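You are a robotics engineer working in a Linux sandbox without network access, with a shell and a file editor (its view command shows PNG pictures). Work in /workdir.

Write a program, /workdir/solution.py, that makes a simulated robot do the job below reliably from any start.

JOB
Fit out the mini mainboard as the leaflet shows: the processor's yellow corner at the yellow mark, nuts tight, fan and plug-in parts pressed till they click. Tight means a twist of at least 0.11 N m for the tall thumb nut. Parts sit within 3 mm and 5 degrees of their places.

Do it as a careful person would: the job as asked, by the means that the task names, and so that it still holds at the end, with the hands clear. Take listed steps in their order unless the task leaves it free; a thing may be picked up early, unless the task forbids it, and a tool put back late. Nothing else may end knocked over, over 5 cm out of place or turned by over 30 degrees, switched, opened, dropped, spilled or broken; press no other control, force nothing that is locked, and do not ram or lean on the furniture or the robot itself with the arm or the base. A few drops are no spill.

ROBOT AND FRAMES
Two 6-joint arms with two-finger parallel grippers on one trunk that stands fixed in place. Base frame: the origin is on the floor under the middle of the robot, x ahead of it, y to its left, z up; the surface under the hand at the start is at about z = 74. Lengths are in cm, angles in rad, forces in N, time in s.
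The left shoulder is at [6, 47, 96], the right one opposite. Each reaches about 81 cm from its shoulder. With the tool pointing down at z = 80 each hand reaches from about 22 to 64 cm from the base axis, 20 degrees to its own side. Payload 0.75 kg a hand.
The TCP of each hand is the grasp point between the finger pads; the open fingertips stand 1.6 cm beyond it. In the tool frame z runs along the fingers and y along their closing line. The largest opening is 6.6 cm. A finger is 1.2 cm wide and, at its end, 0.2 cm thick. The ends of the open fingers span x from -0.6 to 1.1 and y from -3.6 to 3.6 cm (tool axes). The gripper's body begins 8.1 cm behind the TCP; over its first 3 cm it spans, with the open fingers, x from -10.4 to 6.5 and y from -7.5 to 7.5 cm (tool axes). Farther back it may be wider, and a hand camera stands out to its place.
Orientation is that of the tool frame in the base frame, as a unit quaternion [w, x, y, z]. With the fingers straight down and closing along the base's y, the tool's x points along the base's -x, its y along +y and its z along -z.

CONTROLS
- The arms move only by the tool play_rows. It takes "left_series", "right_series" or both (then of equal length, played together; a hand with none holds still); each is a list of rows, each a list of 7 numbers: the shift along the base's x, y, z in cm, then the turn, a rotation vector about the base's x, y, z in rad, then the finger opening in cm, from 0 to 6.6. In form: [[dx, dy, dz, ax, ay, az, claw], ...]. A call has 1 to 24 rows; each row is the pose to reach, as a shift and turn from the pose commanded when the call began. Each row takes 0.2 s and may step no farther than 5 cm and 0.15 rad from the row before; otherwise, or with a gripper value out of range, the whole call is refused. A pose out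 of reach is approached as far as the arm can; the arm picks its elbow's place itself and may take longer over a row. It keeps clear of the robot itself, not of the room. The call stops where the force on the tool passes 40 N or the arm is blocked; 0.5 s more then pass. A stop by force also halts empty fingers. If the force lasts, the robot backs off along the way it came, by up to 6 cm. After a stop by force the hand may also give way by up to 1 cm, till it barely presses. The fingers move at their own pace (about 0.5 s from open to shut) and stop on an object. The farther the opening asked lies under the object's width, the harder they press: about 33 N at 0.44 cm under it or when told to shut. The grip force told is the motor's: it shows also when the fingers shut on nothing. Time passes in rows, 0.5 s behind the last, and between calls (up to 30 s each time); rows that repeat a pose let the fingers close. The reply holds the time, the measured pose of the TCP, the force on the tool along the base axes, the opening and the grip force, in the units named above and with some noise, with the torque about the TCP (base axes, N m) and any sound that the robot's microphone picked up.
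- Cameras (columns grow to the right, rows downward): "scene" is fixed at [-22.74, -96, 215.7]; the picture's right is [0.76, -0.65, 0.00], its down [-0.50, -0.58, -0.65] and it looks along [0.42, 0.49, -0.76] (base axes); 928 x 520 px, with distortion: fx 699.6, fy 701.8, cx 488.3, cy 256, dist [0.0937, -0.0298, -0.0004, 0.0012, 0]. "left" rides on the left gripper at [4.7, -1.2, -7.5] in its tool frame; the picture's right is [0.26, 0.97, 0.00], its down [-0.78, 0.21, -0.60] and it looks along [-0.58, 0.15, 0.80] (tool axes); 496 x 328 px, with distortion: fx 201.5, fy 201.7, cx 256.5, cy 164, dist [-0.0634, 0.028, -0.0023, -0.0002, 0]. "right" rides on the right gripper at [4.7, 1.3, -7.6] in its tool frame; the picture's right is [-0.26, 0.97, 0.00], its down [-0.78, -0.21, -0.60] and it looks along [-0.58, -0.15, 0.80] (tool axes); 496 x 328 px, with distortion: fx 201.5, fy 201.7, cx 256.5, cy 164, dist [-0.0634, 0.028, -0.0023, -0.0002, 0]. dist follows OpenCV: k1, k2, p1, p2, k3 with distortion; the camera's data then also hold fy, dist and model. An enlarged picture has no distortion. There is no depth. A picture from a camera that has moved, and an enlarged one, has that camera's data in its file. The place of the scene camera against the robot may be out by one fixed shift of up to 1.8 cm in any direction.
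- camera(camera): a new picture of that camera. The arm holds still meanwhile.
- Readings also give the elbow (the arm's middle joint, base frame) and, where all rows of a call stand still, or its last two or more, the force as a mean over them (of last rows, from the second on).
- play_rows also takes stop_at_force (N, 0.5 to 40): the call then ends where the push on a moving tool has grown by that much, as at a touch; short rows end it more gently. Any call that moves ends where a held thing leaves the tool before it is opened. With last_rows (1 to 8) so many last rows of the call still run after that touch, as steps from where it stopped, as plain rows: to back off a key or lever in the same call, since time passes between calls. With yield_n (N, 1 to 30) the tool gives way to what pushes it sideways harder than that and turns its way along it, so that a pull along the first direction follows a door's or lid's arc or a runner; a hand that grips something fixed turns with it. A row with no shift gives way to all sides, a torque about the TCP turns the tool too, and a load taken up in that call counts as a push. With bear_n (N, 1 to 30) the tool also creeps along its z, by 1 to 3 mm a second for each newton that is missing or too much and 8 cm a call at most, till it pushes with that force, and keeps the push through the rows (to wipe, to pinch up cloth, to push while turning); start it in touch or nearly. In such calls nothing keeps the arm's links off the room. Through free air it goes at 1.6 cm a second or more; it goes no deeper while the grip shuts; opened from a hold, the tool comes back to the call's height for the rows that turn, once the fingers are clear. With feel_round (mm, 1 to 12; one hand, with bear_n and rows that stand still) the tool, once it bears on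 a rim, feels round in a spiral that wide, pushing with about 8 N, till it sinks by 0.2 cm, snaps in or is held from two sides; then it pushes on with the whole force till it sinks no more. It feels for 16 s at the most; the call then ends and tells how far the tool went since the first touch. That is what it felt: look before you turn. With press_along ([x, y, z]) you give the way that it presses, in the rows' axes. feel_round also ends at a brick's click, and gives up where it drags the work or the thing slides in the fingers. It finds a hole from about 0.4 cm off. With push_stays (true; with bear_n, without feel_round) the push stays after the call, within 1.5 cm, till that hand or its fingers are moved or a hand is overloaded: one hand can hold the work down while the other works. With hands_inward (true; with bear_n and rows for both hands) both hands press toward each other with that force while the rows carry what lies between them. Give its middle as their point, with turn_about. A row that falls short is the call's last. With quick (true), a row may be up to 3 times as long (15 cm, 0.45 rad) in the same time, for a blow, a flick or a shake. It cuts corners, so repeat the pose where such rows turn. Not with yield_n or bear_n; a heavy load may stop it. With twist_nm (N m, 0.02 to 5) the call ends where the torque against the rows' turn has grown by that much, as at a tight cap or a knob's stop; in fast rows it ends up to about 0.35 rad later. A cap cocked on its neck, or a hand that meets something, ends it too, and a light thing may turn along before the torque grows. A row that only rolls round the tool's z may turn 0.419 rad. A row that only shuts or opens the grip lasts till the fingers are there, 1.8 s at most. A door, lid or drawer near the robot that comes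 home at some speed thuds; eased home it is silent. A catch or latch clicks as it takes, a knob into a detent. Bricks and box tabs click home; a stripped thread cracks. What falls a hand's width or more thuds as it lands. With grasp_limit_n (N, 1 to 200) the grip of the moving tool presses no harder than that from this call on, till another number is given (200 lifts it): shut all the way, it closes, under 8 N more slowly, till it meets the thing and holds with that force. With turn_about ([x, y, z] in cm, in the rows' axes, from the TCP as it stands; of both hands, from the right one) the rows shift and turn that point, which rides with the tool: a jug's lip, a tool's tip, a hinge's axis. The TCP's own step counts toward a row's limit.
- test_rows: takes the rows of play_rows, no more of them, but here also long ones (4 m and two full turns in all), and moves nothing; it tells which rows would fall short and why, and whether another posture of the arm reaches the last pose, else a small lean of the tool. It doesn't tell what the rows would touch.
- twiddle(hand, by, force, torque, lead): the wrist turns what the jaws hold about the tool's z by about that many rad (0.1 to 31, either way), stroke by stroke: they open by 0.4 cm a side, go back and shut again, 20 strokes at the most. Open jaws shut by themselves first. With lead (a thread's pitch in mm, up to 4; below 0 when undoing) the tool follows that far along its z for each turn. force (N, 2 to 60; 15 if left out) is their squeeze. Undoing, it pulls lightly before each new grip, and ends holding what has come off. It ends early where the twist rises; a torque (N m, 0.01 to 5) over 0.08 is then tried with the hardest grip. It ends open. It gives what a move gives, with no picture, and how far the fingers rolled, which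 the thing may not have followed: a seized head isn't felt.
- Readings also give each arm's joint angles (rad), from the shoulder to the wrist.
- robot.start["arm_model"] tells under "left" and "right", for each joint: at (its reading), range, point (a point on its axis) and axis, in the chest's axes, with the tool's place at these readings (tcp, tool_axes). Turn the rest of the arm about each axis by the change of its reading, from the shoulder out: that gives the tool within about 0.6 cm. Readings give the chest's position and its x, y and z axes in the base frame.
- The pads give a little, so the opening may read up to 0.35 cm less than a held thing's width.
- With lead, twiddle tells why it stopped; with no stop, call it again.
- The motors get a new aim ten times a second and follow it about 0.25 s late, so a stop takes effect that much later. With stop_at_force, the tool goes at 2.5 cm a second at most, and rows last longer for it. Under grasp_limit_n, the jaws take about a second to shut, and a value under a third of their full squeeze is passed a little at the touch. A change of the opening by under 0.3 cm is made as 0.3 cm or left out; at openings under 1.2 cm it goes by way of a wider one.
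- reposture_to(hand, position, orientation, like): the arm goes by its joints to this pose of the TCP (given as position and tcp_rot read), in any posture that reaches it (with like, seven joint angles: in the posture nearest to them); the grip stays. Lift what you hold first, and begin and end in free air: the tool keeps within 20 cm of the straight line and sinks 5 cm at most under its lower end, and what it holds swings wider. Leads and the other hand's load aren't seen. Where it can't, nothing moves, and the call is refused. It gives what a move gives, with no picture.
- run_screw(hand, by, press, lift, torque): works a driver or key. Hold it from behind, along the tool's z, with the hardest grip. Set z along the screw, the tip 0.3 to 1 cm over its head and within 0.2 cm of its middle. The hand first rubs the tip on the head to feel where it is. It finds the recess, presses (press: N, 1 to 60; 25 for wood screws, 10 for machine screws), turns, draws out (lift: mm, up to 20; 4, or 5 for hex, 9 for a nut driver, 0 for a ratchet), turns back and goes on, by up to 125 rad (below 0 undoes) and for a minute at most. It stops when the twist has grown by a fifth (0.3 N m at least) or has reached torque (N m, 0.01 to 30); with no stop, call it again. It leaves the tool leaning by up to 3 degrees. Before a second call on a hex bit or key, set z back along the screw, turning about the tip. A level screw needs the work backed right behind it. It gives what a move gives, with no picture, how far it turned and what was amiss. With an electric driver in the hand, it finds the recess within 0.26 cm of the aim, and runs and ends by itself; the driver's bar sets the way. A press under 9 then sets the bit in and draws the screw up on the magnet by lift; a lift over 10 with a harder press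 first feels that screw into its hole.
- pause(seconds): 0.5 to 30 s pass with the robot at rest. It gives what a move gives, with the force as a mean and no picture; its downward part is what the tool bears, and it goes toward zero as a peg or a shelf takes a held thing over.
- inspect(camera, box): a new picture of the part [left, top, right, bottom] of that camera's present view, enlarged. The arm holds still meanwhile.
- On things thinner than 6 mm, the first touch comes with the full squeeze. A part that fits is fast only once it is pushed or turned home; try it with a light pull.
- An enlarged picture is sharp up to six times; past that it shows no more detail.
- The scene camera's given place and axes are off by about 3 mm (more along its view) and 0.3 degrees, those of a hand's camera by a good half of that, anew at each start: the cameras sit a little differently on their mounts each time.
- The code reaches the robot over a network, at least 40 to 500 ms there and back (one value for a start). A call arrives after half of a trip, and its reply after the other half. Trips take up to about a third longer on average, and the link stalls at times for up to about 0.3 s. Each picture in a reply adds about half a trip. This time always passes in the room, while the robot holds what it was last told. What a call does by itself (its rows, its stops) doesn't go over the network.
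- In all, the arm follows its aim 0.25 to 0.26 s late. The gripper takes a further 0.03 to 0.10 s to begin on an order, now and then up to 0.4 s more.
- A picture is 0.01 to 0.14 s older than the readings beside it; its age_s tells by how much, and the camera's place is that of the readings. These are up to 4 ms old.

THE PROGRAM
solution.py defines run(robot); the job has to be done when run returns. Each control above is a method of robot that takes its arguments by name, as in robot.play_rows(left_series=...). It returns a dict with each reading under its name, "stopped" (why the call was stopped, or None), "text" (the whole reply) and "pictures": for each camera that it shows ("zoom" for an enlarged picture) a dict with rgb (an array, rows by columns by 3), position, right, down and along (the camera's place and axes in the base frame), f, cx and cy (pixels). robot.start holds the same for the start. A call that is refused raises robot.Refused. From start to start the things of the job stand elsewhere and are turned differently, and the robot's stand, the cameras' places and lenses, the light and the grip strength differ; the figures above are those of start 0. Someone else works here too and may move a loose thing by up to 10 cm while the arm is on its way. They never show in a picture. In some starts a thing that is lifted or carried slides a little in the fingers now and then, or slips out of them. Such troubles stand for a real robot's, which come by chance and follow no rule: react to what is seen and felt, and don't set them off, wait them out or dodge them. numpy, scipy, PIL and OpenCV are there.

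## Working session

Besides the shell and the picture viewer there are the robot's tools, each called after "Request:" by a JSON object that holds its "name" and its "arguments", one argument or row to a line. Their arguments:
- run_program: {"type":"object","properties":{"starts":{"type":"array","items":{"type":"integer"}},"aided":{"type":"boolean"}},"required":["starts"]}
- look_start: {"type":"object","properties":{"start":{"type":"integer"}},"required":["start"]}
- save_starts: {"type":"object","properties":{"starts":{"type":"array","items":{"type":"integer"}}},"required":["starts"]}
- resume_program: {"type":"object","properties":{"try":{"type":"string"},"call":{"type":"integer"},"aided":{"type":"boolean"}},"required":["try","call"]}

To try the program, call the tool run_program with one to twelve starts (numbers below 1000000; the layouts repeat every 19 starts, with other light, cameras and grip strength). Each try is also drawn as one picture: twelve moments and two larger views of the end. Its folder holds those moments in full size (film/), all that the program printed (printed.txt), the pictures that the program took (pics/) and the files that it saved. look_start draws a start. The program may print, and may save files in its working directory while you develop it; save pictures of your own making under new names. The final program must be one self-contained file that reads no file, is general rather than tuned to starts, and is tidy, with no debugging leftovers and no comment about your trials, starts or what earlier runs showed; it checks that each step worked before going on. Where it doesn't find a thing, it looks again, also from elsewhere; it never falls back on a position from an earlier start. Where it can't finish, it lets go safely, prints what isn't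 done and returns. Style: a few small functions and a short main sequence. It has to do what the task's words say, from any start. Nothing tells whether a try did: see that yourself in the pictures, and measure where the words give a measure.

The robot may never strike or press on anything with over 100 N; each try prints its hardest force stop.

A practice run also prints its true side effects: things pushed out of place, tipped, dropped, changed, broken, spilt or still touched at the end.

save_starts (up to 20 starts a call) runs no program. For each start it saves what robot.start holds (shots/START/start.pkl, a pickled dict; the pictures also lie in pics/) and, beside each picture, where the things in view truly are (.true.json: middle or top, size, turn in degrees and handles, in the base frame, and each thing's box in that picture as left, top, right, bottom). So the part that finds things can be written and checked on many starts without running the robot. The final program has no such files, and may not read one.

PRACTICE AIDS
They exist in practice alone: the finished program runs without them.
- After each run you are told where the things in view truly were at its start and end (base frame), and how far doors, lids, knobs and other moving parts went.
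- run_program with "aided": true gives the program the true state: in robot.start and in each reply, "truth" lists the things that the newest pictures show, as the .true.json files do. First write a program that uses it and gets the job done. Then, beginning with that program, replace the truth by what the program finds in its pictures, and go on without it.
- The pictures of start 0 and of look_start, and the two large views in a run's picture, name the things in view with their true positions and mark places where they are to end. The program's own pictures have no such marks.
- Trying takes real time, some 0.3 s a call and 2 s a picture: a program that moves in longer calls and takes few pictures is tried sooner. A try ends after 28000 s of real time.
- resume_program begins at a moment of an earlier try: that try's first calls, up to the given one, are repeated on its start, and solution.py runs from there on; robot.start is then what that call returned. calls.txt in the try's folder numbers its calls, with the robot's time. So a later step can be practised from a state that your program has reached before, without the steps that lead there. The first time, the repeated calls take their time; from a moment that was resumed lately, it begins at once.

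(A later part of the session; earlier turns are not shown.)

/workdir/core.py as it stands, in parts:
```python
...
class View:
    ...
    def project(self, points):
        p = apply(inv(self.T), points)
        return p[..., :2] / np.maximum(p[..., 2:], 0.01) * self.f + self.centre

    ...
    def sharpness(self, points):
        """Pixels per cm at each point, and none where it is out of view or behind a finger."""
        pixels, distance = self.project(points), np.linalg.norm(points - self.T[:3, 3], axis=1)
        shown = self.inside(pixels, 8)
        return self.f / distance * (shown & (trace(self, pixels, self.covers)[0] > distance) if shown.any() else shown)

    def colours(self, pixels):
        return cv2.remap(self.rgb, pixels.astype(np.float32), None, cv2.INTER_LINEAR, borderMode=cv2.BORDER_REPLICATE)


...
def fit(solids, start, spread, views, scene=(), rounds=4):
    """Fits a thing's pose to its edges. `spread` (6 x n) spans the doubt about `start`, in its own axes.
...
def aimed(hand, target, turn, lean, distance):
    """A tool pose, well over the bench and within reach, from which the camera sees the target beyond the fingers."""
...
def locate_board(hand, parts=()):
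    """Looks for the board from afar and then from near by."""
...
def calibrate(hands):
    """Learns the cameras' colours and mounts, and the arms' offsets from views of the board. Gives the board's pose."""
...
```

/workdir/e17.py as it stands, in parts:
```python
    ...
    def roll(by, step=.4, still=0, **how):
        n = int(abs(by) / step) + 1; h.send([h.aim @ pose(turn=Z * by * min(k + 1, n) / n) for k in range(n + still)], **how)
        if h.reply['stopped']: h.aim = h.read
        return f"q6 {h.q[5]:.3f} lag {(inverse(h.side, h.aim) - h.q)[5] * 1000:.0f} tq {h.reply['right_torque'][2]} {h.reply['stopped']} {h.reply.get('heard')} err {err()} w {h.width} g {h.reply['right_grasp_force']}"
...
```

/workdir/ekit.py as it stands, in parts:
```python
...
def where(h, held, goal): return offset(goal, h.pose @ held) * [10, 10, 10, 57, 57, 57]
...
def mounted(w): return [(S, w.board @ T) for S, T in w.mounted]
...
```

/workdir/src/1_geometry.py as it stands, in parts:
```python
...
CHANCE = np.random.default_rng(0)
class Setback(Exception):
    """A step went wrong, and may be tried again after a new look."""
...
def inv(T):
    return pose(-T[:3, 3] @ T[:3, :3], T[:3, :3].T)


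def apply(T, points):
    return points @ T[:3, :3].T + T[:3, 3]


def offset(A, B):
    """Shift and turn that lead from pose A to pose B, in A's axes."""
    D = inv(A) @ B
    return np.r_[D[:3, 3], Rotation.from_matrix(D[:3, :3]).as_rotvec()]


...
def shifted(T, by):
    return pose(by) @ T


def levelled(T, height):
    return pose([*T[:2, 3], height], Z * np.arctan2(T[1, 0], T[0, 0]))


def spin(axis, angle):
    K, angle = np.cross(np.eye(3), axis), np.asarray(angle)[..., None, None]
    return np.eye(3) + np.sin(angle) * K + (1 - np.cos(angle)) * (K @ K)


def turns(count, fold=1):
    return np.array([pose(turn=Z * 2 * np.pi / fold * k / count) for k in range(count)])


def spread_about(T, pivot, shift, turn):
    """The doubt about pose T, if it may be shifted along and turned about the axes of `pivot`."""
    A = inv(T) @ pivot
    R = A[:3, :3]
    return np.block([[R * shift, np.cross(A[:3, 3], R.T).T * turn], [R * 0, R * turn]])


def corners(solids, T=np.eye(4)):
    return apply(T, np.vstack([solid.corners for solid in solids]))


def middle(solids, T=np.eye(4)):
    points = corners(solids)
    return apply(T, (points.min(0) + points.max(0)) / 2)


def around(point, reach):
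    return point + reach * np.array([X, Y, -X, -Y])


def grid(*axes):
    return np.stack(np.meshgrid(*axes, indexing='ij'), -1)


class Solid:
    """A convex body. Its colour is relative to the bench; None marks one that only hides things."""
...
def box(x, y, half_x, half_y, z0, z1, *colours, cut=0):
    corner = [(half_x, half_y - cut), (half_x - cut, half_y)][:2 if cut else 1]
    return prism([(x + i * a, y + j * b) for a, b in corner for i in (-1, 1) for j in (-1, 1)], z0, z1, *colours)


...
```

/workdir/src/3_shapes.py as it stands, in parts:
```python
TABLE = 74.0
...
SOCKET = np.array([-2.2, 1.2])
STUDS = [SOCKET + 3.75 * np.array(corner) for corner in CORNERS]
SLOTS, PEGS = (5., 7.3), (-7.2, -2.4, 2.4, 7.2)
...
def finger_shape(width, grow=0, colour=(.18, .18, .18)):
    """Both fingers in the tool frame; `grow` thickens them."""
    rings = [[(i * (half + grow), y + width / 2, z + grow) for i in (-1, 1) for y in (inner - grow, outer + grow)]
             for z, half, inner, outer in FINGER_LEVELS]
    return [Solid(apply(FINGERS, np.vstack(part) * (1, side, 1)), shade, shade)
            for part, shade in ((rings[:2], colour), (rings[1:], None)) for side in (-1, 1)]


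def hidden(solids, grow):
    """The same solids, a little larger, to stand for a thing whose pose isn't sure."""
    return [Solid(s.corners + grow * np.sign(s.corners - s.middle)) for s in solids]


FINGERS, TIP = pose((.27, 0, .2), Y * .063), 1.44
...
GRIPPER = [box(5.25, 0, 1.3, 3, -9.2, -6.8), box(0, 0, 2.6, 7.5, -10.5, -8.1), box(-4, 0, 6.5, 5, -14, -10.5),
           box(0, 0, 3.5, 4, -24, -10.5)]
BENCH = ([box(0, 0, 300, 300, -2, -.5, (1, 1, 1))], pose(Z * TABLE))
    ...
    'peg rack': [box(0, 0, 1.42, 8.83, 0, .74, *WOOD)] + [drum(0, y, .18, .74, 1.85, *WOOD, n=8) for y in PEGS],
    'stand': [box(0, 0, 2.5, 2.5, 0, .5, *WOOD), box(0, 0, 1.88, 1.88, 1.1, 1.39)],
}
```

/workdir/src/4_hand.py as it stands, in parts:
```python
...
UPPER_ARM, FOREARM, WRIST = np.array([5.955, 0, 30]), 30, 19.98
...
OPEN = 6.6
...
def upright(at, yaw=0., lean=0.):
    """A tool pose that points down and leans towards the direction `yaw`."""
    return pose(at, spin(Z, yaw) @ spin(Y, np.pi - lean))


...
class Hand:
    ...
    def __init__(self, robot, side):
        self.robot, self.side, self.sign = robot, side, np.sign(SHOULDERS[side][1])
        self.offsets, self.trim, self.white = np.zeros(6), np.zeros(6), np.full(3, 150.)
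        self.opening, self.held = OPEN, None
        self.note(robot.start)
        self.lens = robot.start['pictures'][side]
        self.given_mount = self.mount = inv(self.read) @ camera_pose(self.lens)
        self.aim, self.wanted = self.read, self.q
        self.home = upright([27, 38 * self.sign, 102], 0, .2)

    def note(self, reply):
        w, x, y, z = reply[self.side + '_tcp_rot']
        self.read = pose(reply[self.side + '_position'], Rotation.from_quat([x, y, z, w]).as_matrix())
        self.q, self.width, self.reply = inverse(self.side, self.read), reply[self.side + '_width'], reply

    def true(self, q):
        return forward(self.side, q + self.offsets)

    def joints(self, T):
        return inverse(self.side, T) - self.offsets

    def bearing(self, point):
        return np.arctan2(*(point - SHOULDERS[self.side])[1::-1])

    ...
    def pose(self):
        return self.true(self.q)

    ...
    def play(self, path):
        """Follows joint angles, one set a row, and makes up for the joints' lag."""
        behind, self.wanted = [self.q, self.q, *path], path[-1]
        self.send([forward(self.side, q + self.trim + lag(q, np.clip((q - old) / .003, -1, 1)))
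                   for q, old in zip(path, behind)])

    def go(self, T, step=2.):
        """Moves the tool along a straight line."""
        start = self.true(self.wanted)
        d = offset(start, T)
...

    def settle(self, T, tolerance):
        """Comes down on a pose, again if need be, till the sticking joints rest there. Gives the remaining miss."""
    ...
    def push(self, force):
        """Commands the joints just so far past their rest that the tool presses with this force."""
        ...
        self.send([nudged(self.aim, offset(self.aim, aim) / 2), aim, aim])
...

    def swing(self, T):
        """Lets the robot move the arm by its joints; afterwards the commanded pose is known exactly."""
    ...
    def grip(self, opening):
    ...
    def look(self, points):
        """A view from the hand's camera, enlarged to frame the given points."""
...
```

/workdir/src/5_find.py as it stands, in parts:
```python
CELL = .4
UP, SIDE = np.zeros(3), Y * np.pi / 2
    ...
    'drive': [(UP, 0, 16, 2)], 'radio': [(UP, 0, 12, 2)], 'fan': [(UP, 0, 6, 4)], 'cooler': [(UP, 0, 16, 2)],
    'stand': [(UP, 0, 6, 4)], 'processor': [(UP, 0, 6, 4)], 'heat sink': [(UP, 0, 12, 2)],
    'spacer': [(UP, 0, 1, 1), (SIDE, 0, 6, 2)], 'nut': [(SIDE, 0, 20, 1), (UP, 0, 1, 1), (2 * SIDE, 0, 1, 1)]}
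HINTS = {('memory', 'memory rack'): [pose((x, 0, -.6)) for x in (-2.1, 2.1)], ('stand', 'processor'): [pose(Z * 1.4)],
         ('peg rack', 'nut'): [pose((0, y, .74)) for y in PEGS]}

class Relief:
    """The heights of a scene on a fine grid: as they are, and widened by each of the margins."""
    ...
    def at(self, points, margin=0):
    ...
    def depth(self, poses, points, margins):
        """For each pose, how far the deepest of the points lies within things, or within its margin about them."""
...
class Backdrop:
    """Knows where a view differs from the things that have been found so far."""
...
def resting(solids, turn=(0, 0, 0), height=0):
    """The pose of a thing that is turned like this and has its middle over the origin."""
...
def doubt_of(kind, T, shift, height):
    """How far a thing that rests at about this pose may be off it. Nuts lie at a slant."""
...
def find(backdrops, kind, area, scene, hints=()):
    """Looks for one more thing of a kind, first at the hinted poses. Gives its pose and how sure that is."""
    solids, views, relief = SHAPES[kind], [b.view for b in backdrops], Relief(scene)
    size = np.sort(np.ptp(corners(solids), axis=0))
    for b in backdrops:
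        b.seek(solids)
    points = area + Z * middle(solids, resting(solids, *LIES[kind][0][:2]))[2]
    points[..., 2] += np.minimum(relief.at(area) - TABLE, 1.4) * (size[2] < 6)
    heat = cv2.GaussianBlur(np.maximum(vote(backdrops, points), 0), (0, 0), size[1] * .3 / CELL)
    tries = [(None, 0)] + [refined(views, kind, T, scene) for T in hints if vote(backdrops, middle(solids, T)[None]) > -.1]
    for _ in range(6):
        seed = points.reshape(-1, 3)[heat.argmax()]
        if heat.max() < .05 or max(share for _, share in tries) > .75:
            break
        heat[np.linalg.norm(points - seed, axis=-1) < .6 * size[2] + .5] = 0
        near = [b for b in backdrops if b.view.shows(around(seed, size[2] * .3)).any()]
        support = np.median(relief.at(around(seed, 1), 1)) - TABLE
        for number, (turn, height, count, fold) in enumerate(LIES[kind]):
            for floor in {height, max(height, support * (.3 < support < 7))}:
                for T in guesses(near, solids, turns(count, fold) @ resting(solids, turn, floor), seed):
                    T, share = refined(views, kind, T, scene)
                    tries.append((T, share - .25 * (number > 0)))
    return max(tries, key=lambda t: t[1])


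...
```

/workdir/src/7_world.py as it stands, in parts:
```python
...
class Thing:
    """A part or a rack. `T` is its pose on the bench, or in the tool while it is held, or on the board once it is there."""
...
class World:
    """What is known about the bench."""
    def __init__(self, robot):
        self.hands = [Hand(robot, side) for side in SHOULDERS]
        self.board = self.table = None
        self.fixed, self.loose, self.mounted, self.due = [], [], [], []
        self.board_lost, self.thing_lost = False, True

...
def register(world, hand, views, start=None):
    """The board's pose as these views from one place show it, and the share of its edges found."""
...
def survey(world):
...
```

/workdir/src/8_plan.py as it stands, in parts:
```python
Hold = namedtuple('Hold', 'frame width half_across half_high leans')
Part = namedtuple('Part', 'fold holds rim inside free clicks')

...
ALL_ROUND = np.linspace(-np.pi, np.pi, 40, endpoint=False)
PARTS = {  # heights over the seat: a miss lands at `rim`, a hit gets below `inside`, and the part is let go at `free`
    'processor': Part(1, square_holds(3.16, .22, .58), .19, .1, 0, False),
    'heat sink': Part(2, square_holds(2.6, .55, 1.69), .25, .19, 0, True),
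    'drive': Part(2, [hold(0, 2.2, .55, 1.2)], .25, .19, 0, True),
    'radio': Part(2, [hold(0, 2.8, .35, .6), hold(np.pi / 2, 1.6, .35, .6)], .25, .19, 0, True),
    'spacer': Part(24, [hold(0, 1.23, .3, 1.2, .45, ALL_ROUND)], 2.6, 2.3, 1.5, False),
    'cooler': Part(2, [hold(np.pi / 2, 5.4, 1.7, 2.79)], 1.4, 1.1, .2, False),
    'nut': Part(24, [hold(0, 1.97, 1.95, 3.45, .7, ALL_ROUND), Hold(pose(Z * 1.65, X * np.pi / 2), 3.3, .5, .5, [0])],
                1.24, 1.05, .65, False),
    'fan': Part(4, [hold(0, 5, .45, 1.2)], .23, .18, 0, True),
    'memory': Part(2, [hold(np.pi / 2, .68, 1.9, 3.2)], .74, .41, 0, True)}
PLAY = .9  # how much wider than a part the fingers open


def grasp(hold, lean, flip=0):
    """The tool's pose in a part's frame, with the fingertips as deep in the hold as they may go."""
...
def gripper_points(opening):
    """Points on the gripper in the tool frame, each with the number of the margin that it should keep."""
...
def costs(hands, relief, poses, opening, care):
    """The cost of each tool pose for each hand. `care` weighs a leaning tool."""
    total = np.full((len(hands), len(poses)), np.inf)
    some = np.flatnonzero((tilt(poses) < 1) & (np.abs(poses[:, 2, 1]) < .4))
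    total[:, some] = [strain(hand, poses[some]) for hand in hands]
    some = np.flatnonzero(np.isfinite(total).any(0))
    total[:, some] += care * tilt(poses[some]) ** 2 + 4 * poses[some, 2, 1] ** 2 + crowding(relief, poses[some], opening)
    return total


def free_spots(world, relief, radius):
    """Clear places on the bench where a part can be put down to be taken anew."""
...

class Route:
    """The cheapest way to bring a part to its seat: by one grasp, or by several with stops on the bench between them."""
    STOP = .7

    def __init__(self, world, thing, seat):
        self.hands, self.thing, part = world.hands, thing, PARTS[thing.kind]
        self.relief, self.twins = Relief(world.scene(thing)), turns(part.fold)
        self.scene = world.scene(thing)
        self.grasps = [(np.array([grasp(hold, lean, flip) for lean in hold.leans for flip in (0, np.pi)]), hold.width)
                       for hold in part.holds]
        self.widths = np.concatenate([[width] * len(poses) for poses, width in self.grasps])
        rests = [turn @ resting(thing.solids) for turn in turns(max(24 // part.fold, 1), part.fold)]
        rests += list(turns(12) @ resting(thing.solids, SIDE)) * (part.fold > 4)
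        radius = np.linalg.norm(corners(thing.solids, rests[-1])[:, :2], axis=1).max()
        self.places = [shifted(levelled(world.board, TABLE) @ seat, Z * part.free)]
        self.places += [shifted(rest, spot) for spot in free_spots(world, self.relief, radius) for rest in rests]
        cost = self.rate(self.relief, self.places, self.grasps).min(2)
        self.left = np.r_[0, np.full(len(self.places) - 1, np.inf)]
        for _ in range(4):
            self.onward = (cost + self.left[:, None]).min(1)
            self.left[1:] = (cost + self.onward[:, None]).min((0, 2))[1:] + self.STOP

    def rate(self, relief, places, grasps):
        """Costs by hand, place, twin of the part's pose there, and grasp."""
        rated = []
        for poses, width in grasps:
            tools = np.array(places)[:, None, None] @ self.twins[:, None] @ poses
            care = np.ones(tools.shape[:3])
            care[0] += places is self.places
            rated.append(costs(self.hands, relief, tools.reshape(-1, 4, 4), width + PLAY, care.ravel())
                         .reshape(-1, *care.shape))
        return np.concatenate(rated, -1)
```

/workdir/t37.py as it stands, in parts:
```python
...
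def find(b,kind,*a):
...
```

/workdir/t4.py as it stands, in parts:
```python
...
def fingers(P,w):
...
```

View /workdir/tmp/a.png

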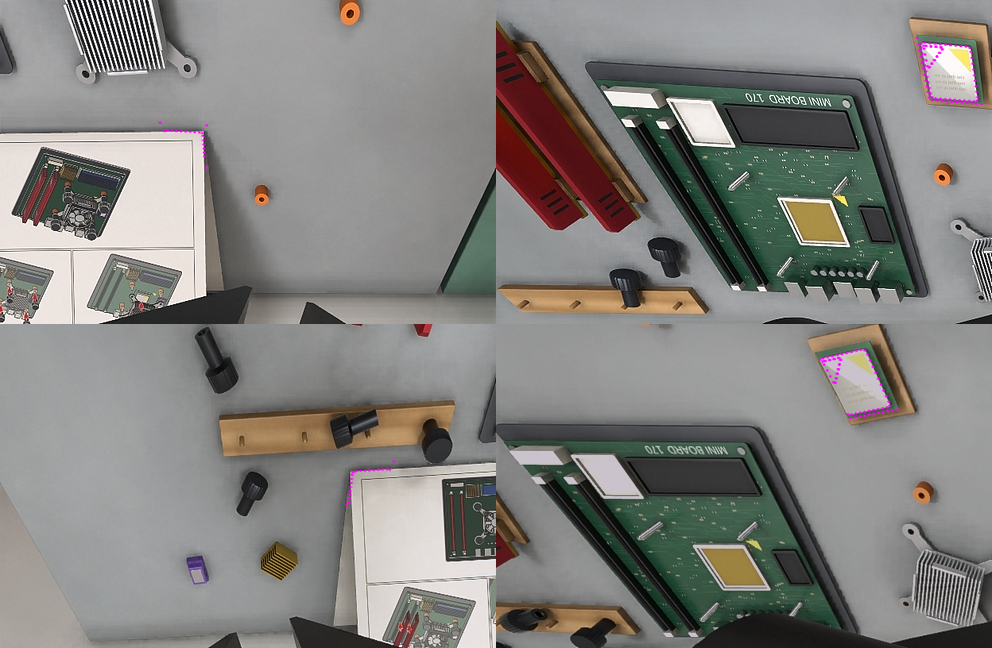

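```bash
cd /workdir && python3 - <<'EOF'
s=open('src/5_find.py').read()
s=s.replace("('stand', 'processor'): [pose(Z * 1.4)],\n         ('peg","\n         ('stand', 'processor'): pose(Z * 1.4) @ turns(4), ('peg").replace("(-2.1, 2.1)], \n","(-2.1, 2.1)],\n")
s=s.replace("""                    tries.append((T, share - .25 * (number > 0)))""","""                    buried = relief.at(middle(solids, T), 1) > middle(solids, T)[2] + .3
                    tries.append((T, share - .25 * (number > 0) - .3 * buried))""")
s=s.replace("'processor': [(UP, 0, 6, 4)]","'processor': [(UP, 0, 24, 1)]")
open('src/5_find.py','w').write(s)
s=open('src/3_shapes.py').read()
s=s.replace("box(0, 0, 1.88, 1.88, 1.1, 1.39)]","box(0, 0, 1.6, 1.6, .5, 1.39)]")
open('src/3_shapes.py','w').write(s)
s=open('src/1_geometry.py').read()
s=s.replace('''def levelled(''','''def angle(A, B):
    """The angle between orientations, one or many."""
    return np.arccos(np.clip(((A[..., :3, :3] * B[..., :3, :3]).sum((-1, -2)) - 1) / 2, -1, 1))


def levelled(''').replace('''def spin(axis, angle):
    K, angle = np.cross(np.eye(3), axis), np.asarray(angle)[..., None, None]
    return np.eye(3) + np.sin(angle) * K + (1 - np.cos(angle)) * (K @ K)''','''def spin(axis, by):
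    K, by = np.cross(np.eye(3), axis), np.asarray(by)[..., None, None]
    return np.eye(3) + np.sin(by) * K + (1 - np.cos(by)) * (K @ K)''')
open('src/1_geometry.py','w').write(s)
s=open('src/8_plan.py').read()
s=s[:s.index('class Route:')]+'''class Route:
    """The cheapest way to bring a part to its seat: by one grasp, or by several with stops on the bench between them."""
    STOP = .7

    def __init__(self, world, step):
        self.world, part, solids = world, PARTS[step.kind], step.solids
        self.relief, self.twins = Relief(world.scene()), turns(part.fold)
        self.grasps = [(np.array([grasp(hold, lean, flip) for lean in hold.leans for flip in (0, np.pi)]), hold.width)
                       for hold in part.holds]
        rests = list(turns(24 // part.fold, part.fold) @ resting(solids))
        rests += list(turns(12) @ resting(solids, SIDE)) * (part.fold > 4)
        radius = np.linalg.norm(corners(solids, rests[-1])[:, :2], axis=1).max()
        self.places = np.array([shifted(levelled(world.board, TABLE) @ step.T, Z * part.free)]
                               + [shifted(rest, spot) for spot in free_spots(world, self.relief, radius) for rest in rests])
        self.care = 1 + (np.arange(len(self.places)) == 0)
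        cost = self.rate(self.relief, self.places, self.grasps, self.care).min(2)
        self.after_place = np.where(self.care > 1, 0, np.inf)
        for _ in range(4):
            self.after_grasp = (cost + self.after_place[:, None]).min(1)
            self.after_place[1:] = (cost + self.after_grasp[:, None]).min((0, 2))[1:] + self.STOP

    def rate(self, relief, places, grasps, care):
        """Costs by hand, place, twin of the part's pose there, and grasp."""
        rated = []
        for poses, width in grasps:
            tools = places[:, None, None] @ self.twins[:, None] @ poses
            cost = costs(self.world.hands, relief, tools.reshape(-1, 4, 4), width + PLAY, np.repeat(care, tools[0].size // 16))
            rated.append(cost.reshape(-1, *tools.shape[:3]))
        return np.concatenate(rated, -1)

    def take(self, thing):
        """The cost, the hand, the tool's pose in the part's frame and the width of the best grasp on a loose part."""
        relief = Relief(self.world.scene(thing), min(TABLE, corners(thing.solids, thing.T)[:, 2].min()))
        tools = self.twins[:, None] @ np.concatenate([poses for poses, _ in self.grasps])
        cost = self.rate(relief, thing.T[None], self.grasps, [1])[:, 0] + self.after_grasp[:, None]
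        cost += [.1 * np.minimum(angle(hand.pose, thing.T @ tools) * 8, 2) for hand in self.world.hands]
        cost += CHANCE.uniform(0, .15 * self.world.setbacks, cost.shape[::2])[:, None]
        hand, twin, number = np.unravel_index(cost.argmin(), cost.shape)
        widths = [width for poses, width in self.grasps for _ in poses]
        return cost.min(), self.world.hands[hand], tools[twin, number], widths[number]

    def put(self, hand):
        """Whether the held part can go to its seat now, and the pose in which it is best let go."""
        grasps = [(inv(hand.held.T)[None], hand.width)]
        cost = self.rate(self.relief, self.places, grasps, self.care)[self.world.hands.index(hand), ..., 0]
        cost += self.after_place[:, None]
        if np.isinf(cost.min()):
            raise Setback(f'there is no place to put the {hand.held.kind}')
        place, twin = np.unravel_index(cost.argmin(), cost.shape)
        return place == 0, self.places[place] @ self.twins[twin]


def best_press(world, step):
    """The hand and the tool's pose, in the part's frame, with which the shut fingers press on the middle of its top."""
    tools, top = [], corners(step.solids)[:, 2].max()
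    for hold in PARTS[step.kind].holds:
        for lean in hold.leans:
            for twin in turns(2):
                T = twin @ levelled(hold.frame, 0) @ upright((0, 0, 0), 0, lean)
                tools.append(shifted(T, Z * top - apply(T, np.array([-.5 * np.sign(round(lean, 2)), 0, TIP]))) @ inv(FINGERS))
    poses = world.board @ step.T @ np.array(tools)
    cost = costs(world.hands, Relief(world.scene(step)), poses, 0, np.full(len(poses), 2))
    cost += [.1 * angle(hand.pose, poses) for hand in world.hands]
    hand, number = np.unravel_index(cost.argmin(), cost.shape)
    if np.isinf(cost.min()):
        raise Setback(f"the {step.kind} can't be pressed")
    return world.hands[hand], tools[number]


def best_stroke(world, step):
    """The hand and the row of tool poses, in the nut's frame, that turn it farthest with the least lean."""
    relief, best = Relief(world.scene(step)), (-np.inf, None, None)
    for lean in np.linspace(-.8, .8, 17):
        tools = turns(48)[::-1] @ grasp(hold(0, 0, 2.45, 3.3), lean)
        poses = world.board @ step.T @ tools
        for hand, cost in zip(world.hands, costs(world.hands, relief, poses, NUT_OPENING, np.zeros(len(poses)))):
            q = hand.joints(poses)
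            smooth = (cost < .9) & (np.roll(cost, -1) < .9) & (np.abs(np.roll(q, -1, 0) - q).max(1) < .35)
            lengths = [np.argmin([*np.roll(smooth, -first), False]) for first in range(len(poses))]
            worth = min(max(lengths), 22) / 22 - abs(lean) - .05 * (lean < 0) - .3 * cost[np.argmax(lengths)]
            if max(lengths) > 3 and worth > best[0]:
                best = worth, hand, np.roll(tools, -np.argmax(lengths), 0)[:max(lengths) + 1]
    if best[1] is None:
        raise Setback("the nut can't be turned")
    return best[1:]
'''
s=s.replace("PLAY = .9  # how much wider than a part the fingers open\n","PLAY = .9  # how much wider than a part the fingers open\nNUT_OPENING, PITCH = 3.1, .07\n")
s=s.replace("total[:, some] += care * tilt","total[:, some] += care[some] * tilt")
open('src/8_plan.py','w').write(s)
s=open('src/7_world.py').read()
s=s.replace("self.board_lost, self.thing_lost = False, True","self.board_lost, self.thing_lost, self.setbacks = False, True, 0")
open('src/7_world.py','w').write(s)
EOF
cat > src/9_moves.py <<'EOF'
def between(hand, A, B, step):
    """Joint angles, one set a row, that lead from one tool pose to another."""
    start, end = hand.joints(A), hand.joints(B)
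    rows = max(np.linalg.norm(A[:3, 3] - B[:3, 3]) / step, np.abs(end - start).max() / .135, angle(A, B) / .135)
    return list(np.linspace(start, end, int(rows) + 2)[1:])


def travel(world, hand, T):
    """Moves to a pose: straight up, across where the gripper and its load clear everything, and straight down."""
    points, relief, start = gripper_points(hand.opening)[0], Relief(world.scene()), hand.true(hand.wanted)
    if hand.held:
        load = corners(hand.held.solids)
        points = np.vstack([points, apply(hand.held.T, grid(*np.linspace(load.min(0), load.max(0), 7).T).reshape(-1, 3))])
    ways = []
    for extra, vias in (0, []), (3, []), (7, []), (3, [hand.home]), (10, [hand.home]):
        up, down = (shifted(end, Z * (np.clip(relief.depth(end[None], points, 3)[0] + 1.2, 0, 12) + extra)) for end in (start, T))
        across = [q for A, B in zip([up, *vias], [*vias, down]) for q in between(hand, A, B, 3.5)]
        ways.append((max(relief.depth(hand.true(np.array(across)), points, 3).max(), -.5), up, across, down))
    _, up, across, down = min(ways, key=lambda way: way[0])
    hand.trim = np.zeros(6)
    hand.play([*between(hand, start, up, 1.8), hand.joints(up), *across, hand.joints(down), *between(hand, down, T, 1.5)])


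def park(world, hand):
    if np.linalg.norm(hand.pose[:3, 3] - hand.home[:3, 3]) > 3:
        travel(world, hand, hand.home)


def approach(world, hand, T):
    """Brings one hand to a pose over the board and the other to where it can watch."""
    watcher = world.other(hand)
    if np.linalg.norm(hand.pose[:3, 3] - T[:3, 3]) > 12:
        park(world, watcher)
    travel(world, hand, T)
    post = aimed(watcher, T[:3, 3] * (1, 1, 0) + Z * (TABLE + 2), 0, .6, 38)
    if np.linalg.norm(watcher.pose[:3, 3] - post[:3, 3]) > 3:
        travel(world, watcher, post)


def yellowness(views, T):
    """How yellow the views are where the processor's yellow corner would be."""
    spot = apply(T, np.array([[-1., -1, .58], [-1.2, -.7, .58], [-.7, -1.2, .58]]))
    seen = [view.colours(view.project(spot)[None])[0][view.sharpness(spot) > 0] for view in views]
    red, green, blue = np.log(np.vstack(seen + [np.ones((1, 3))]) + .05).mean(0)
    return (red + green) / 2 - blue


def identify(world, thing, T, views):
    """Fits a loose part in close views, and settles the quarter turns that its outline leaves open."""
    scene, count = world.scene(thing), {'processor': 4, 'heat sink': 2, 'cooler': 2}.get(thing.kind, 1)
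    tries = [fit(thing.solids, T @ turn, doubt_of(thing.kind, T @ turn, .2, .25), views, scene, 4) for turn in turns(4)[:count]]
    return max(tries, key=lambda t: t[1] + 3 * (thing.kind == 'processor' and yellowness(views, t[0])))


def review(world, hand, thing):
    """Looks at a loose part and its neighbours from close by, and corrects their poses. Gives the views."""
    centre = middle(thing.solids, thing.T)
    views = [hand.look(around(centre, 11))]
    board, share = register(world, hand, views)
    world.board = board if share > .6 else world.board
    for other in world.loose:
        if other is not thing and np.linalg.norm(corners(other.solids, other.T) - centre, axis=1).min() < 8:
            T, share = fit(other.solids, other.T, doubt_of(other.kind, other.T, .3, .2), views, world.scene(other), 4)
            other.T = T if share > .6 else other.T
    T, share = fit(thing.solids, thing.T, doubt_of(thing.kind, thing.T, .5, .4), views, world.scene(thing), 5)
    for searched in (False, True):
        if share > .45:
            views[1:] = [hand.look(corners(hidden(thing.solids, .6), T))]
            T, share = identify(world, thing, T, views)
        if share > .55:
            thing.T = T
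            return views
        if not searched:
            area = grid(*[np.arange(-12, 12, CELL)] * 2, [0])[:, :, 0] + (*centre[:2], TABLE)
            T, share = find([Backdrop(views[0], world.scene(thing))], thing.kind, area, world.scene(thing))
    world.thing_lost = True
    raise Setback(f"the {thing.kind} isn't where it was seen")


def hover(world, step):
    """Brings a hand over the handiest part for a step, and plans the grasp on what it sees from there."""
    route, things = Route(world, step), [thing for thing in world.loose if thing.kind == step.kind]
    if not things:
        world.thing_lost = True
        raise Setback(f'no {step.kind} was found')
    thing = min(things, key=lambda thing: route.take(thing)[0])
    looked = None
    for _ in range(5):
        cost, hand, tool, width = route.take(thing)
        T = thing.T @ tool
        if np.isinf(cost):
            break
        if looked is hand and angle(T, hand.pose) < .3 and np.linalg.norm(T[:3, 3] - hand.pose[:3, 3]) < 9:
            return hand, thing, tool, width, views
        park(world, world.other(hand))
        travel(world, hand, shifted(T, 3.5 * Z - 3.5 * T[:3, 2]) if hand.opening > 4 else shifted(T, 3.5 * Z - 3.5 * T[:3, 2]))
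        hand.grip(min(width + 3, OPEN))
        looked, views = hand, review(world, hand, thing)
    raise Setback(f'no way was found to take the {step.kind}')


def fetch(world, step):
    """Takes a part for a step, and lifts it."""
    hand, thing, tool, width, views = hover(world, step)
    hand.grip(min(width + PLAY, OPEN))
    tips = apply(thing.T @ tool @ FINGERS, Z * TIP)[2]
    above = corners(thing.solids, thing.T)[:, 2].max() - tips + 1.1
    hand.go(shifted(thing.T @ tool, Z * max(above, 4)))
    hand.settle(shifted(thing.T @ tool, Z * above), .2)
    views.append(hand.look(corners(hidden(thing.solids, .4), thing.T)))
    T, share = fit(thing.solids, thing.T, doubt_of(thing.kind, thing.T, .15, .2), views[1:], world.scene(thing), 4)
    if share < .45:
        raise Setback(f'the {thing.kind} has moved')
    thing.T = T
    if np.abs(hand.settle(T @ tool, .09)).max() > .4:
        raise Setback(f"the fingers didn't get down to the {thing.kind}")
    in_tool = inv(hand.pose) @ T
    hand.grip(0)
    if not -.3 < hand.width - width < .2:
        raise Setback(f"the {thing.kind} wasn't gripped as planned")
    world.loose.remove(thing)
    hand.held, thing.T, thing.width = thing, shifted(in_tool, -Y * apply(in_tool, middle(thing.solids))[1]), hand.width
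    hand.go(shifted(hand.pose, Z * 4), .8)
    return hand


def fit_held(world, hand, views):
    """Corrects the pose of the held part, which may have slid or tilted between the fingers."""
    thing, T = hand.held, hand.pose @ hand.held.T
    doubt = spread_about(T, hand.pose @ pose(Z * 1.2), (.22, .06, .22), (.015, .07, .02))
    T, share = fit(thing.solids, T, doubt, views, [(BENCH[0], world.board), *world.scene()], 5)
    if share < .35:
        raise Setback(f"the {thing.kind} wasn't seen in the fingers")
    thing.T = inv(hand.pose) @ T


def let_go(hand):
    """Opens the fingers without load on them and draws them up. Gives the part, with its pose on the bench."""
    hand.push(0 * Z)
    thing, hand.held = hand.held, None
    thing.T = hand.pose @ thing.T
    hand.grip(min(thing.width + PLAY, OPEN))
    hand.go(shifted(hand.pose, Z * 4), .8)
    return thing


def lay_down(world, hand, place):
    """Sets the held part down on a free spot of the bench."""
    park(world, world.other(hand))
    travel(world, hand, shifted(place @ inv(hand.held.T), Z * 2))
    fit_held(world, hand, [hand.look(corners(hidden(hand.held.solids, .5), hand.pose @ hand.held.T))])
    T = place @ inv(hand.held.T)
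    hand.settle(shifted(T, Z * 1), .15)
    hand.go(shifted(T, Z * -.45), .2)
    world.loose.append(let_go(hand))
EOF
cat > src/9b_seat.py <<'EOF'
def sight_board(world, seer, point, covers):
    """A wide view of a place on the board, the board's pose in it and the share of its edges found."""
    view = seer.look(around(point, 8))
    view.covers += covers
    return view, *register(world, seer, [view])


def check_board(world, hand, point):
    """Corrects the working hand's idea of the board. Gives the view."""
    covers = [(hidden(hand.held.solids, .15), hand.pose @ hand.held.T)] if hand.held else []
    view, board, share = sight_board(world, hand, point, covers)
    if share < .5:
        world.board_lost = True
        raise Setback("the board isn't where it was")
    world.board = board
    return view


def close_views(world, hand, solids, seat):
    """Close views of a part, held or on its seat, from both hands. They are set by the board, in the working hand's frame."""
    wide, watcher, views = check_board(world, hand, apply(world.board, seat[:3, 3])), world.other(hand), []
    load, gripper = wide.covers[1:], [(finger_shape(hand.width, .1, None), hand.pose), (GRIPPER, hand.pose)]
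    frame = corners(hidden(solids, .4), world.board @ seat)
    frame = np.vstack([frame, *(corners(*cover) for cover in load)])
    for seer, covers in (hand, []), (watcher, gripper):
        board, share = world.board, 1
        if seer is watcher:
            wide, board, share = sight_board(world, watcher, frame.mean(0), load + covers)
        if share > .5:
            close = seer.look(apply(board @ inv(world.board), frame))
            close.covers += covers + load
            board, _ = register(world, seer, [wide, close], board)
            world.board = board if seer is hand else world.board
            close.T, close.covers = world.board @ inv(board) @ close.T, close.covers[:1 + len(covers)]
            views.append(close)
    return views


def misplacement(solids, seat, T):
    """How far a part stands aside of its seat, and how high its highest corner stands over its place there."""
    d = corners(solids, inv(seat) @ T) - corners(solids)
    return np.linalg.norm((inv(seat) @ T)[:2, 3]), d[:, 2].max()


def inspect(world, hand, step, height, tolerance):
    """Measures how high a part stands over its seat. One that isn't on its seat counts as loose again."""
    views, seat = close_views(world, hand, step.solids, step.T), world.board @ step.T
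    T = shifted(seat, Z * height)
    T, share = fit(step.solids, T, np.array([.1, .1, .15, .03, .03, .02]), views, [(BENCH[0], world.board), *world.scene(step)], 5)
    aside, lift = misplacement(step.solids, seat, T)
    if share < .45 or aside > .17 or lift > tolerance or step.kind == 'processor' and yellowness(views, T) < .1:
        world.mounted.remove(step)
        world.loose.append(Thing(step.kind, T))
        raise Setback(f"the {step.kind} doesn't sit on its seat")
    return (inv(seat) @ T)[2, 3]


def peck(hand, goal, part):
    """Lines the held part up over its goal, by the joints that swing it sideways, and dips it with the others."""
    T, still = goal @ inv(hand.held.T), [0, 3, 5]
    out = spin(Z, hand.bearing(T[:3, 3] - WRIST * T[:3, 2])) @ X
    across, reach = np.cross(Z, out), np.abs(corners(hand.held.solids)[:, :2]).max() * .6 * (part.fold < 24)
    start, end = hand.joints(shifted(T, Z * (part.rim + .45) - out * .1)), hand.joints(shifted(T, Z * part.rim))
    start[still] = end[still]
    above, bias = hand.true(start), np.zeros(2)
    hand.settle(above, .15)
    for again in range(8):
        end[still] = hand.q[still]
        landing = hand.true(end) @ hand.held.T
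        miss = np.array([across @ (landing - goal)[:3, 3], offset(goal, landing)[5]])
        if np.hypot(*miss * (1, reach)) < .035:
            break
        bias -= .4 * miss * bool(again)
        aim = goal @ pose(turn=Z * bias[1]) @ inv(goal) @ shifted(above, across * bias[0])
        hand.play([hand.joints(shifted(aim, (across + Z) * back)) for back in (.6, .6, .48, .36, .24, .12, 0)])
    start[still] = end[still] = hand.q[still]
    hand.play(list(np.linspace(start, end + (end - start) * (part.rim - part.inside + .2) / .45, 5)[1:]))
    return (hand.pose @ hand.held.T - goal)[:3, 3]


def sunk_in(world, hand, seat, part):
    """Takes a part that seems to have entered farther in, and tells whether it truly is in."""
    if part.free:
        hand.wanted = hand.q
        hand.go(shifted(world.board @ seat @ inv(hand.held.T), Z * part.free), .3)
        return (hand.pose @ hand.held.T - world.board @ seat)[2, 3] < (part.free + part.inside) / 2
    hand.push(-Z * (14 if part.clicks else 5))
    hand.push(-Z * 2)
    fit_held(world, hand, close_views(world, hand, hand.held.solids, seat))
    return misplacement(hand.held.solids, world.board @ seat, hand.pose @ hand.held.T)[1] < part.inside + .03


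def insert(world, hand, step, place):
    """Feels the held part into its seat and lets it go there."""
    part, thing = PARTS[step.kind], hand.held
    seat = step.T @ min(turns(part.fold), key=lambda twin: angle(world.board @ step.T @ twin, place))
    approach(world, hand, shifted(world.board @ seat @ inv(thing.T), Z * (part.rim + 6)))
    check_board(world, hand, place[:3, 3])
    hand.heard = False
    for attempt in range(15):
        if attempt % 3 == 0:
            hand.go(shifted(world.board @ seat @ inv(thing.T), Z * (part.rim + 1.1)), 1)
            fit_held(world, hand, close_views(world, hand, thing.solids, seat))
            bias = np.zeros(3)
        miss = peck(hand, shifted(world.board @ seat, bias + CHANCE.normal(size=3) * (1, 1, 0) * min(.01 * attempt, .05)), part)
        if miss[2] < part.inside and sunk_in(world, hand, seat, part):
            let_go(hand)
            world.mounted.append(step)
            step.clicked = hand.heard
            return inspect(world, hand, step, part.rest / 2, part.rest + .07)
        bias -= np.clip(miss, -.1, .1) * (.4, .4, 0)
    raise Setback(f"the {step.kind} didn't go in")


def click_in(world, step):
    """Presses on a part with the fingertips, harder and harder, till it clicks."""
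    hand, tool = best_press(world, step)
    approach(world, hand, shifted(world.board @ step.T @ tool, Z * 2.5))
    hand.grip(0)
    check_board(world, hand, apply(world.board, step.T[:3, 3]))
    T = world.board @ step.T @ tool
    hand.settle(shifted(T, Z * (PARTS[step.kind].rest + .5)), .08)
    hand.heard = False
    hand.go(T, .25)
    for force in (10, 17, 22, 26, 30, 33):
        if not hand.heard:
            hand.push(-Z * force)
    hand.push(0 * Z)
    hand.go(shifted(T, Z * 3.5))
    hand.grip(4)
    if inspect(world, hand, step, 0, PARTS[step.kind].rest + .07) > (.1 if hand.heard else .05):
        raise Setback(f"the {step.kind} didn't click")


def stroke(hand, poses):
    """Grips the nut, turns it through the poses, lets go and turns back."""
    path = list(hand.joints(poses))
    if np.linalg.norm(hand.pose[:3, 3] - poses[0, :3, 3]) > .2:
        hand.settle(poses[0], .13)
    hand.grip(0)
    if not 1.6 < hand.width < 2.15:
        raise Setback("the nut wasn't gripped")
    hand.play(path[1:])
    hand.grip(NUT_OPENING)
    hand.play(path[-2::-1])


def tighten(world, step):
    """Screws a nut down with the hardest grip, and on till the fingers have slid round it for a turn."""
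    hand, tools = best_stroke(world, step)
    sweep, due = (len(tools) - 1) * 2 * np.pi / 48, np.inf
    approach(world, hand, shifted(world.board @ step.T @ tools[0], Z * 3.5))
    for _ in range(9):
        hand.grip(NUT_OPENING)
        hand.go(shifted(world.board @ step.T @ tools[0], Z * 3))
        height = inspect(world, hand, step, .2, 1)
        if due <= 0 and height < .06:
            return
        due = max(height, 0) / PITCH * 2 * np.pi + 7
        hand.settle(shifted(world.board @ step.T @ tools[0], Z * (height + 1.4)), .15)
        for _ in range(int(np.ceil(min(due, 15) / sweep))):
            stroke(hand, shifted(world.board @ step.T @ tools, Z * max(height - sweep * PITCH / 4 / np.pi, 0)))
            due, height = due - sweep, height - sweep * PITCH / 2 / np.pi
    raise Setback("the nut didn't go down")
EOF
cat > src/9c_main.py <<'EOF'
def steps(board):
    """The leaflet's steps: each part with its seat on the board. The studs farthest from the robot come first."""
    studs = sorted(STUDS, key=lambda stud: -apply(board, np.r_[stud, 0])[0])
    seats = [('processor', SOCKET, 1.5), ('heat sink', (2.6, -6.2), 1.5), ('drive', (-3.6, -6.2), 1.5),
             ('radio', (-7.2, 1.2), 1.5), *(('spacer', stud, 1.36) for stud in studs), ('cooler', SOCKET, 2.1),
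             *(('nut', stud, 2.72) for stud in studs), ('fan', SOCKET, 4.89), *(('memory', (x, .8), 1.5) for x in SLOTS)]
    return [Thing(kind, pose((*at, height))) for kind, at, height in seats]


def fit_part(world, step):
    """Brings a part to its seat, by way of stops on the bench if need be, and makes it fast."""
    for _ in range(5):
        if step in world.mounted:
            break
        hand = next((hand for hand in world.hands if hand.held), None)
        if world.thing_lost and not hand:
            survey(world)
        hand = hand or fetch(world, step)
        at_seat, place = Route(world, step).put(hand)
        insert(world, hand, step, place) if at_seat else lay_down(world, hand, place)
    if step not in world.mounted:
        raise Setback(f"the {step.kind} didn't get to its seat")
    if step.kind == 'nut':
        tighten(world, step)
    elif PARTS[step.kind].clicks and not step.clicked:
        click_in(world, step)


def withdraw(world):
    """Frees the fingers of all but a part that they carry, and takes both hands home."""
    for hand in world.hands:
        hand.push(0 * Z)
        if hand.held and abs(hand.width - hand.held.width) > .3:
            hand.held, world.thing_lost = None, True
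        if not hand.held:
            hand.grip(min(hand.width + PLAY, OPEN))
    for hand in world.hands:
        park(world, hand)
        hand.swing(hand.home)


def persist(world, task, *arguments):
    """Tries a task again after each setback, from a clean state. Tells whether it got done."""
    for world.setbacks in range(8):
        try:
            if world.setbacks:
                withdraw(world)
            if world.board_lost:
                relocate(world)
            task(world, *arguments)
            return True
        except (Setback, world.hands[0].robot.Refused) as setback:
            print('Trying again, because', setback)
    return False


def relocate(world):
    """Finds the board anew with a free hand."""
    hand = next(hand for hand in world.hands if not hand.held)
    parts = [Solid(apply(T, s.corners), s.colour, s.sides) for solids, T in world.parts(np.eye(4)) for s in solids]
    world.board, world.board_lost = locate_board(hand, parts), False
    hand.swing(hand.home)


def prepare(world):
    world.board = calibrate(world.hands)
    world.due = steps(world.board)


def finish(world):
    """Puts down whatever is still held, and takes the hands away."""
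    for hand in world.hands:
        if hand.held:
            lay_down(world, hand, Route(world, world.due[0]).put(hand, seat=False)[1])
        park(world, hand)


def run(robot):
    world = World(robot)
    if not persist(world, prepare):
        return print("Nothing is done: the board wasn't found.")
    while world.due and persist(world, fit_part, world.due[0]):
        world.due.pop(0)
    persist(world, finish)
    print('Not done: ' + ', '.join(step.kind for step in world.due) if world.due else 'The board is fitted out.')
EOF
python3 - <<'EOF'
s=open('/workdir/src/8_plan.py').read()
s=s.replace("'fold holds rim inside free clicks'","'fold holds rim inside free rest clicks'")
s=s.replace("""a miss lands at `rim`, a hit gets below `inside`, and the part is let go at `free`""","""a miss lands at `rim`, a hit gets below `inside`, is let go at `free` and stays below `rest`""")
s=s.replace(".19, .1, 0, False",".19, .1, 0, .04, False").replace(".25, .19, 0, True",".25, .19, 0, .17, True").replace("2.6, 2.3, 1.5, False","2.6, 2.3, 1.5, .1, False").replace("1.4, 1.1, .2, False","1.4, 1.1, .2, .1, False")
s=s.replace("1.24, 1.05, .65, False","1.24, 1.05, .65, .8, False").replace(".23, .18, 0, True",".23, .18, 0, .17, True").replace(".74, .41, 0, True",".74, .41, 0, .37, True")
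s=s.replace("def put(self, hand):","def put(self, hand, seat=True):").replace("        cost += self.after_place[:, None]\n","        cost += (self.after_place if seat else np.where(self.care > 1, np.inf, 0))[:, None]\n")
open('/workdir/src/8_plan.py','w').write(s)
s=open('/workdir/src/9_moves.py').read()
s=s.replace("shifted(T, 3.5 * Z - 3.5 * T[:3, 2]) if hand.opening > 4 else shifted(T, 3.5 * Z - 3.5 * T[:3, 2])","shifted(T, 3.5 * Z - 3.5 * T[:3, 2])")
open('/workdir/src/9_moves.py','w').write(s)
s=open('/workdir/src/4_hand.py').read()
s=s.replace("self.opening, self.held = OPEN, None","self.opening, self.held, self.heard = OPEN, None, False")
s=s.replace("""reply[self.side + '_width'], reply
""","""reply[self.side + '_width'], reply
        self.heard |= any('heard' in line and ('snap' in line or 'click' in line) for line in reply['text'].split('\\n'))
""")
open('/workdir/src/4_hand.py','w').write(s)
EOF
python3 build.py; (python3 t37.py 42 19 20 21 22 23 24 25 26 27 28 > tmp/o1 2>&1 & python3 t37.py 49 29 30 31 32 33 34 35 36 37 > tmp/o2 2>&1 ; wait); cat tmp/o1 tmp/o2
```

```text
42 59 min 0.72 
19 58 min 0.6 mem 65 !!1.4/1
20 51 min 0.18 hea 18, spa 75 LYING
21 34 min 0.75 
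22 39 min 0.75 
23 43 min 0.23 hea 23
24 51 min 0.72 
25 50 min 0.51 mem 51 !!1.5/-0
26 37 min 0.69 
27 32 min 0.43 mem 43 !!4.0/-0, dri 55
28 19 min 0.67 mem 67 !!1.7/-1
49 49 min 0.68 
29 64 min 0.58 mem 91 !!2.5/1, peg 58, hea 77 !!1.1/-2, nut 89 !!1.1/0, nut 100 !!1.6/0
30 39 min 0.59 hea 59 !!0.4/37
31 39 min 0.29 mem 29 !!12.1/-87
32 33 min 0.71 dri 91 !!1.1/2, hea 71 !!1.1/3, spa 81 !!1.0/0, nut 89 !!1.1/0, nut 84 !!1.1/0, nut 87 !!1.1/0
33 39 min 0.56 mem 56 !!1.1/-1, spa 75 LYING
34 38 min 0.76 
35 44 min 0.75 mem 87 !!1.4/0, spa 75 LYING
36 33 min 0.61 
37 38 min 0.77 hea 98 !!1.0/1
```

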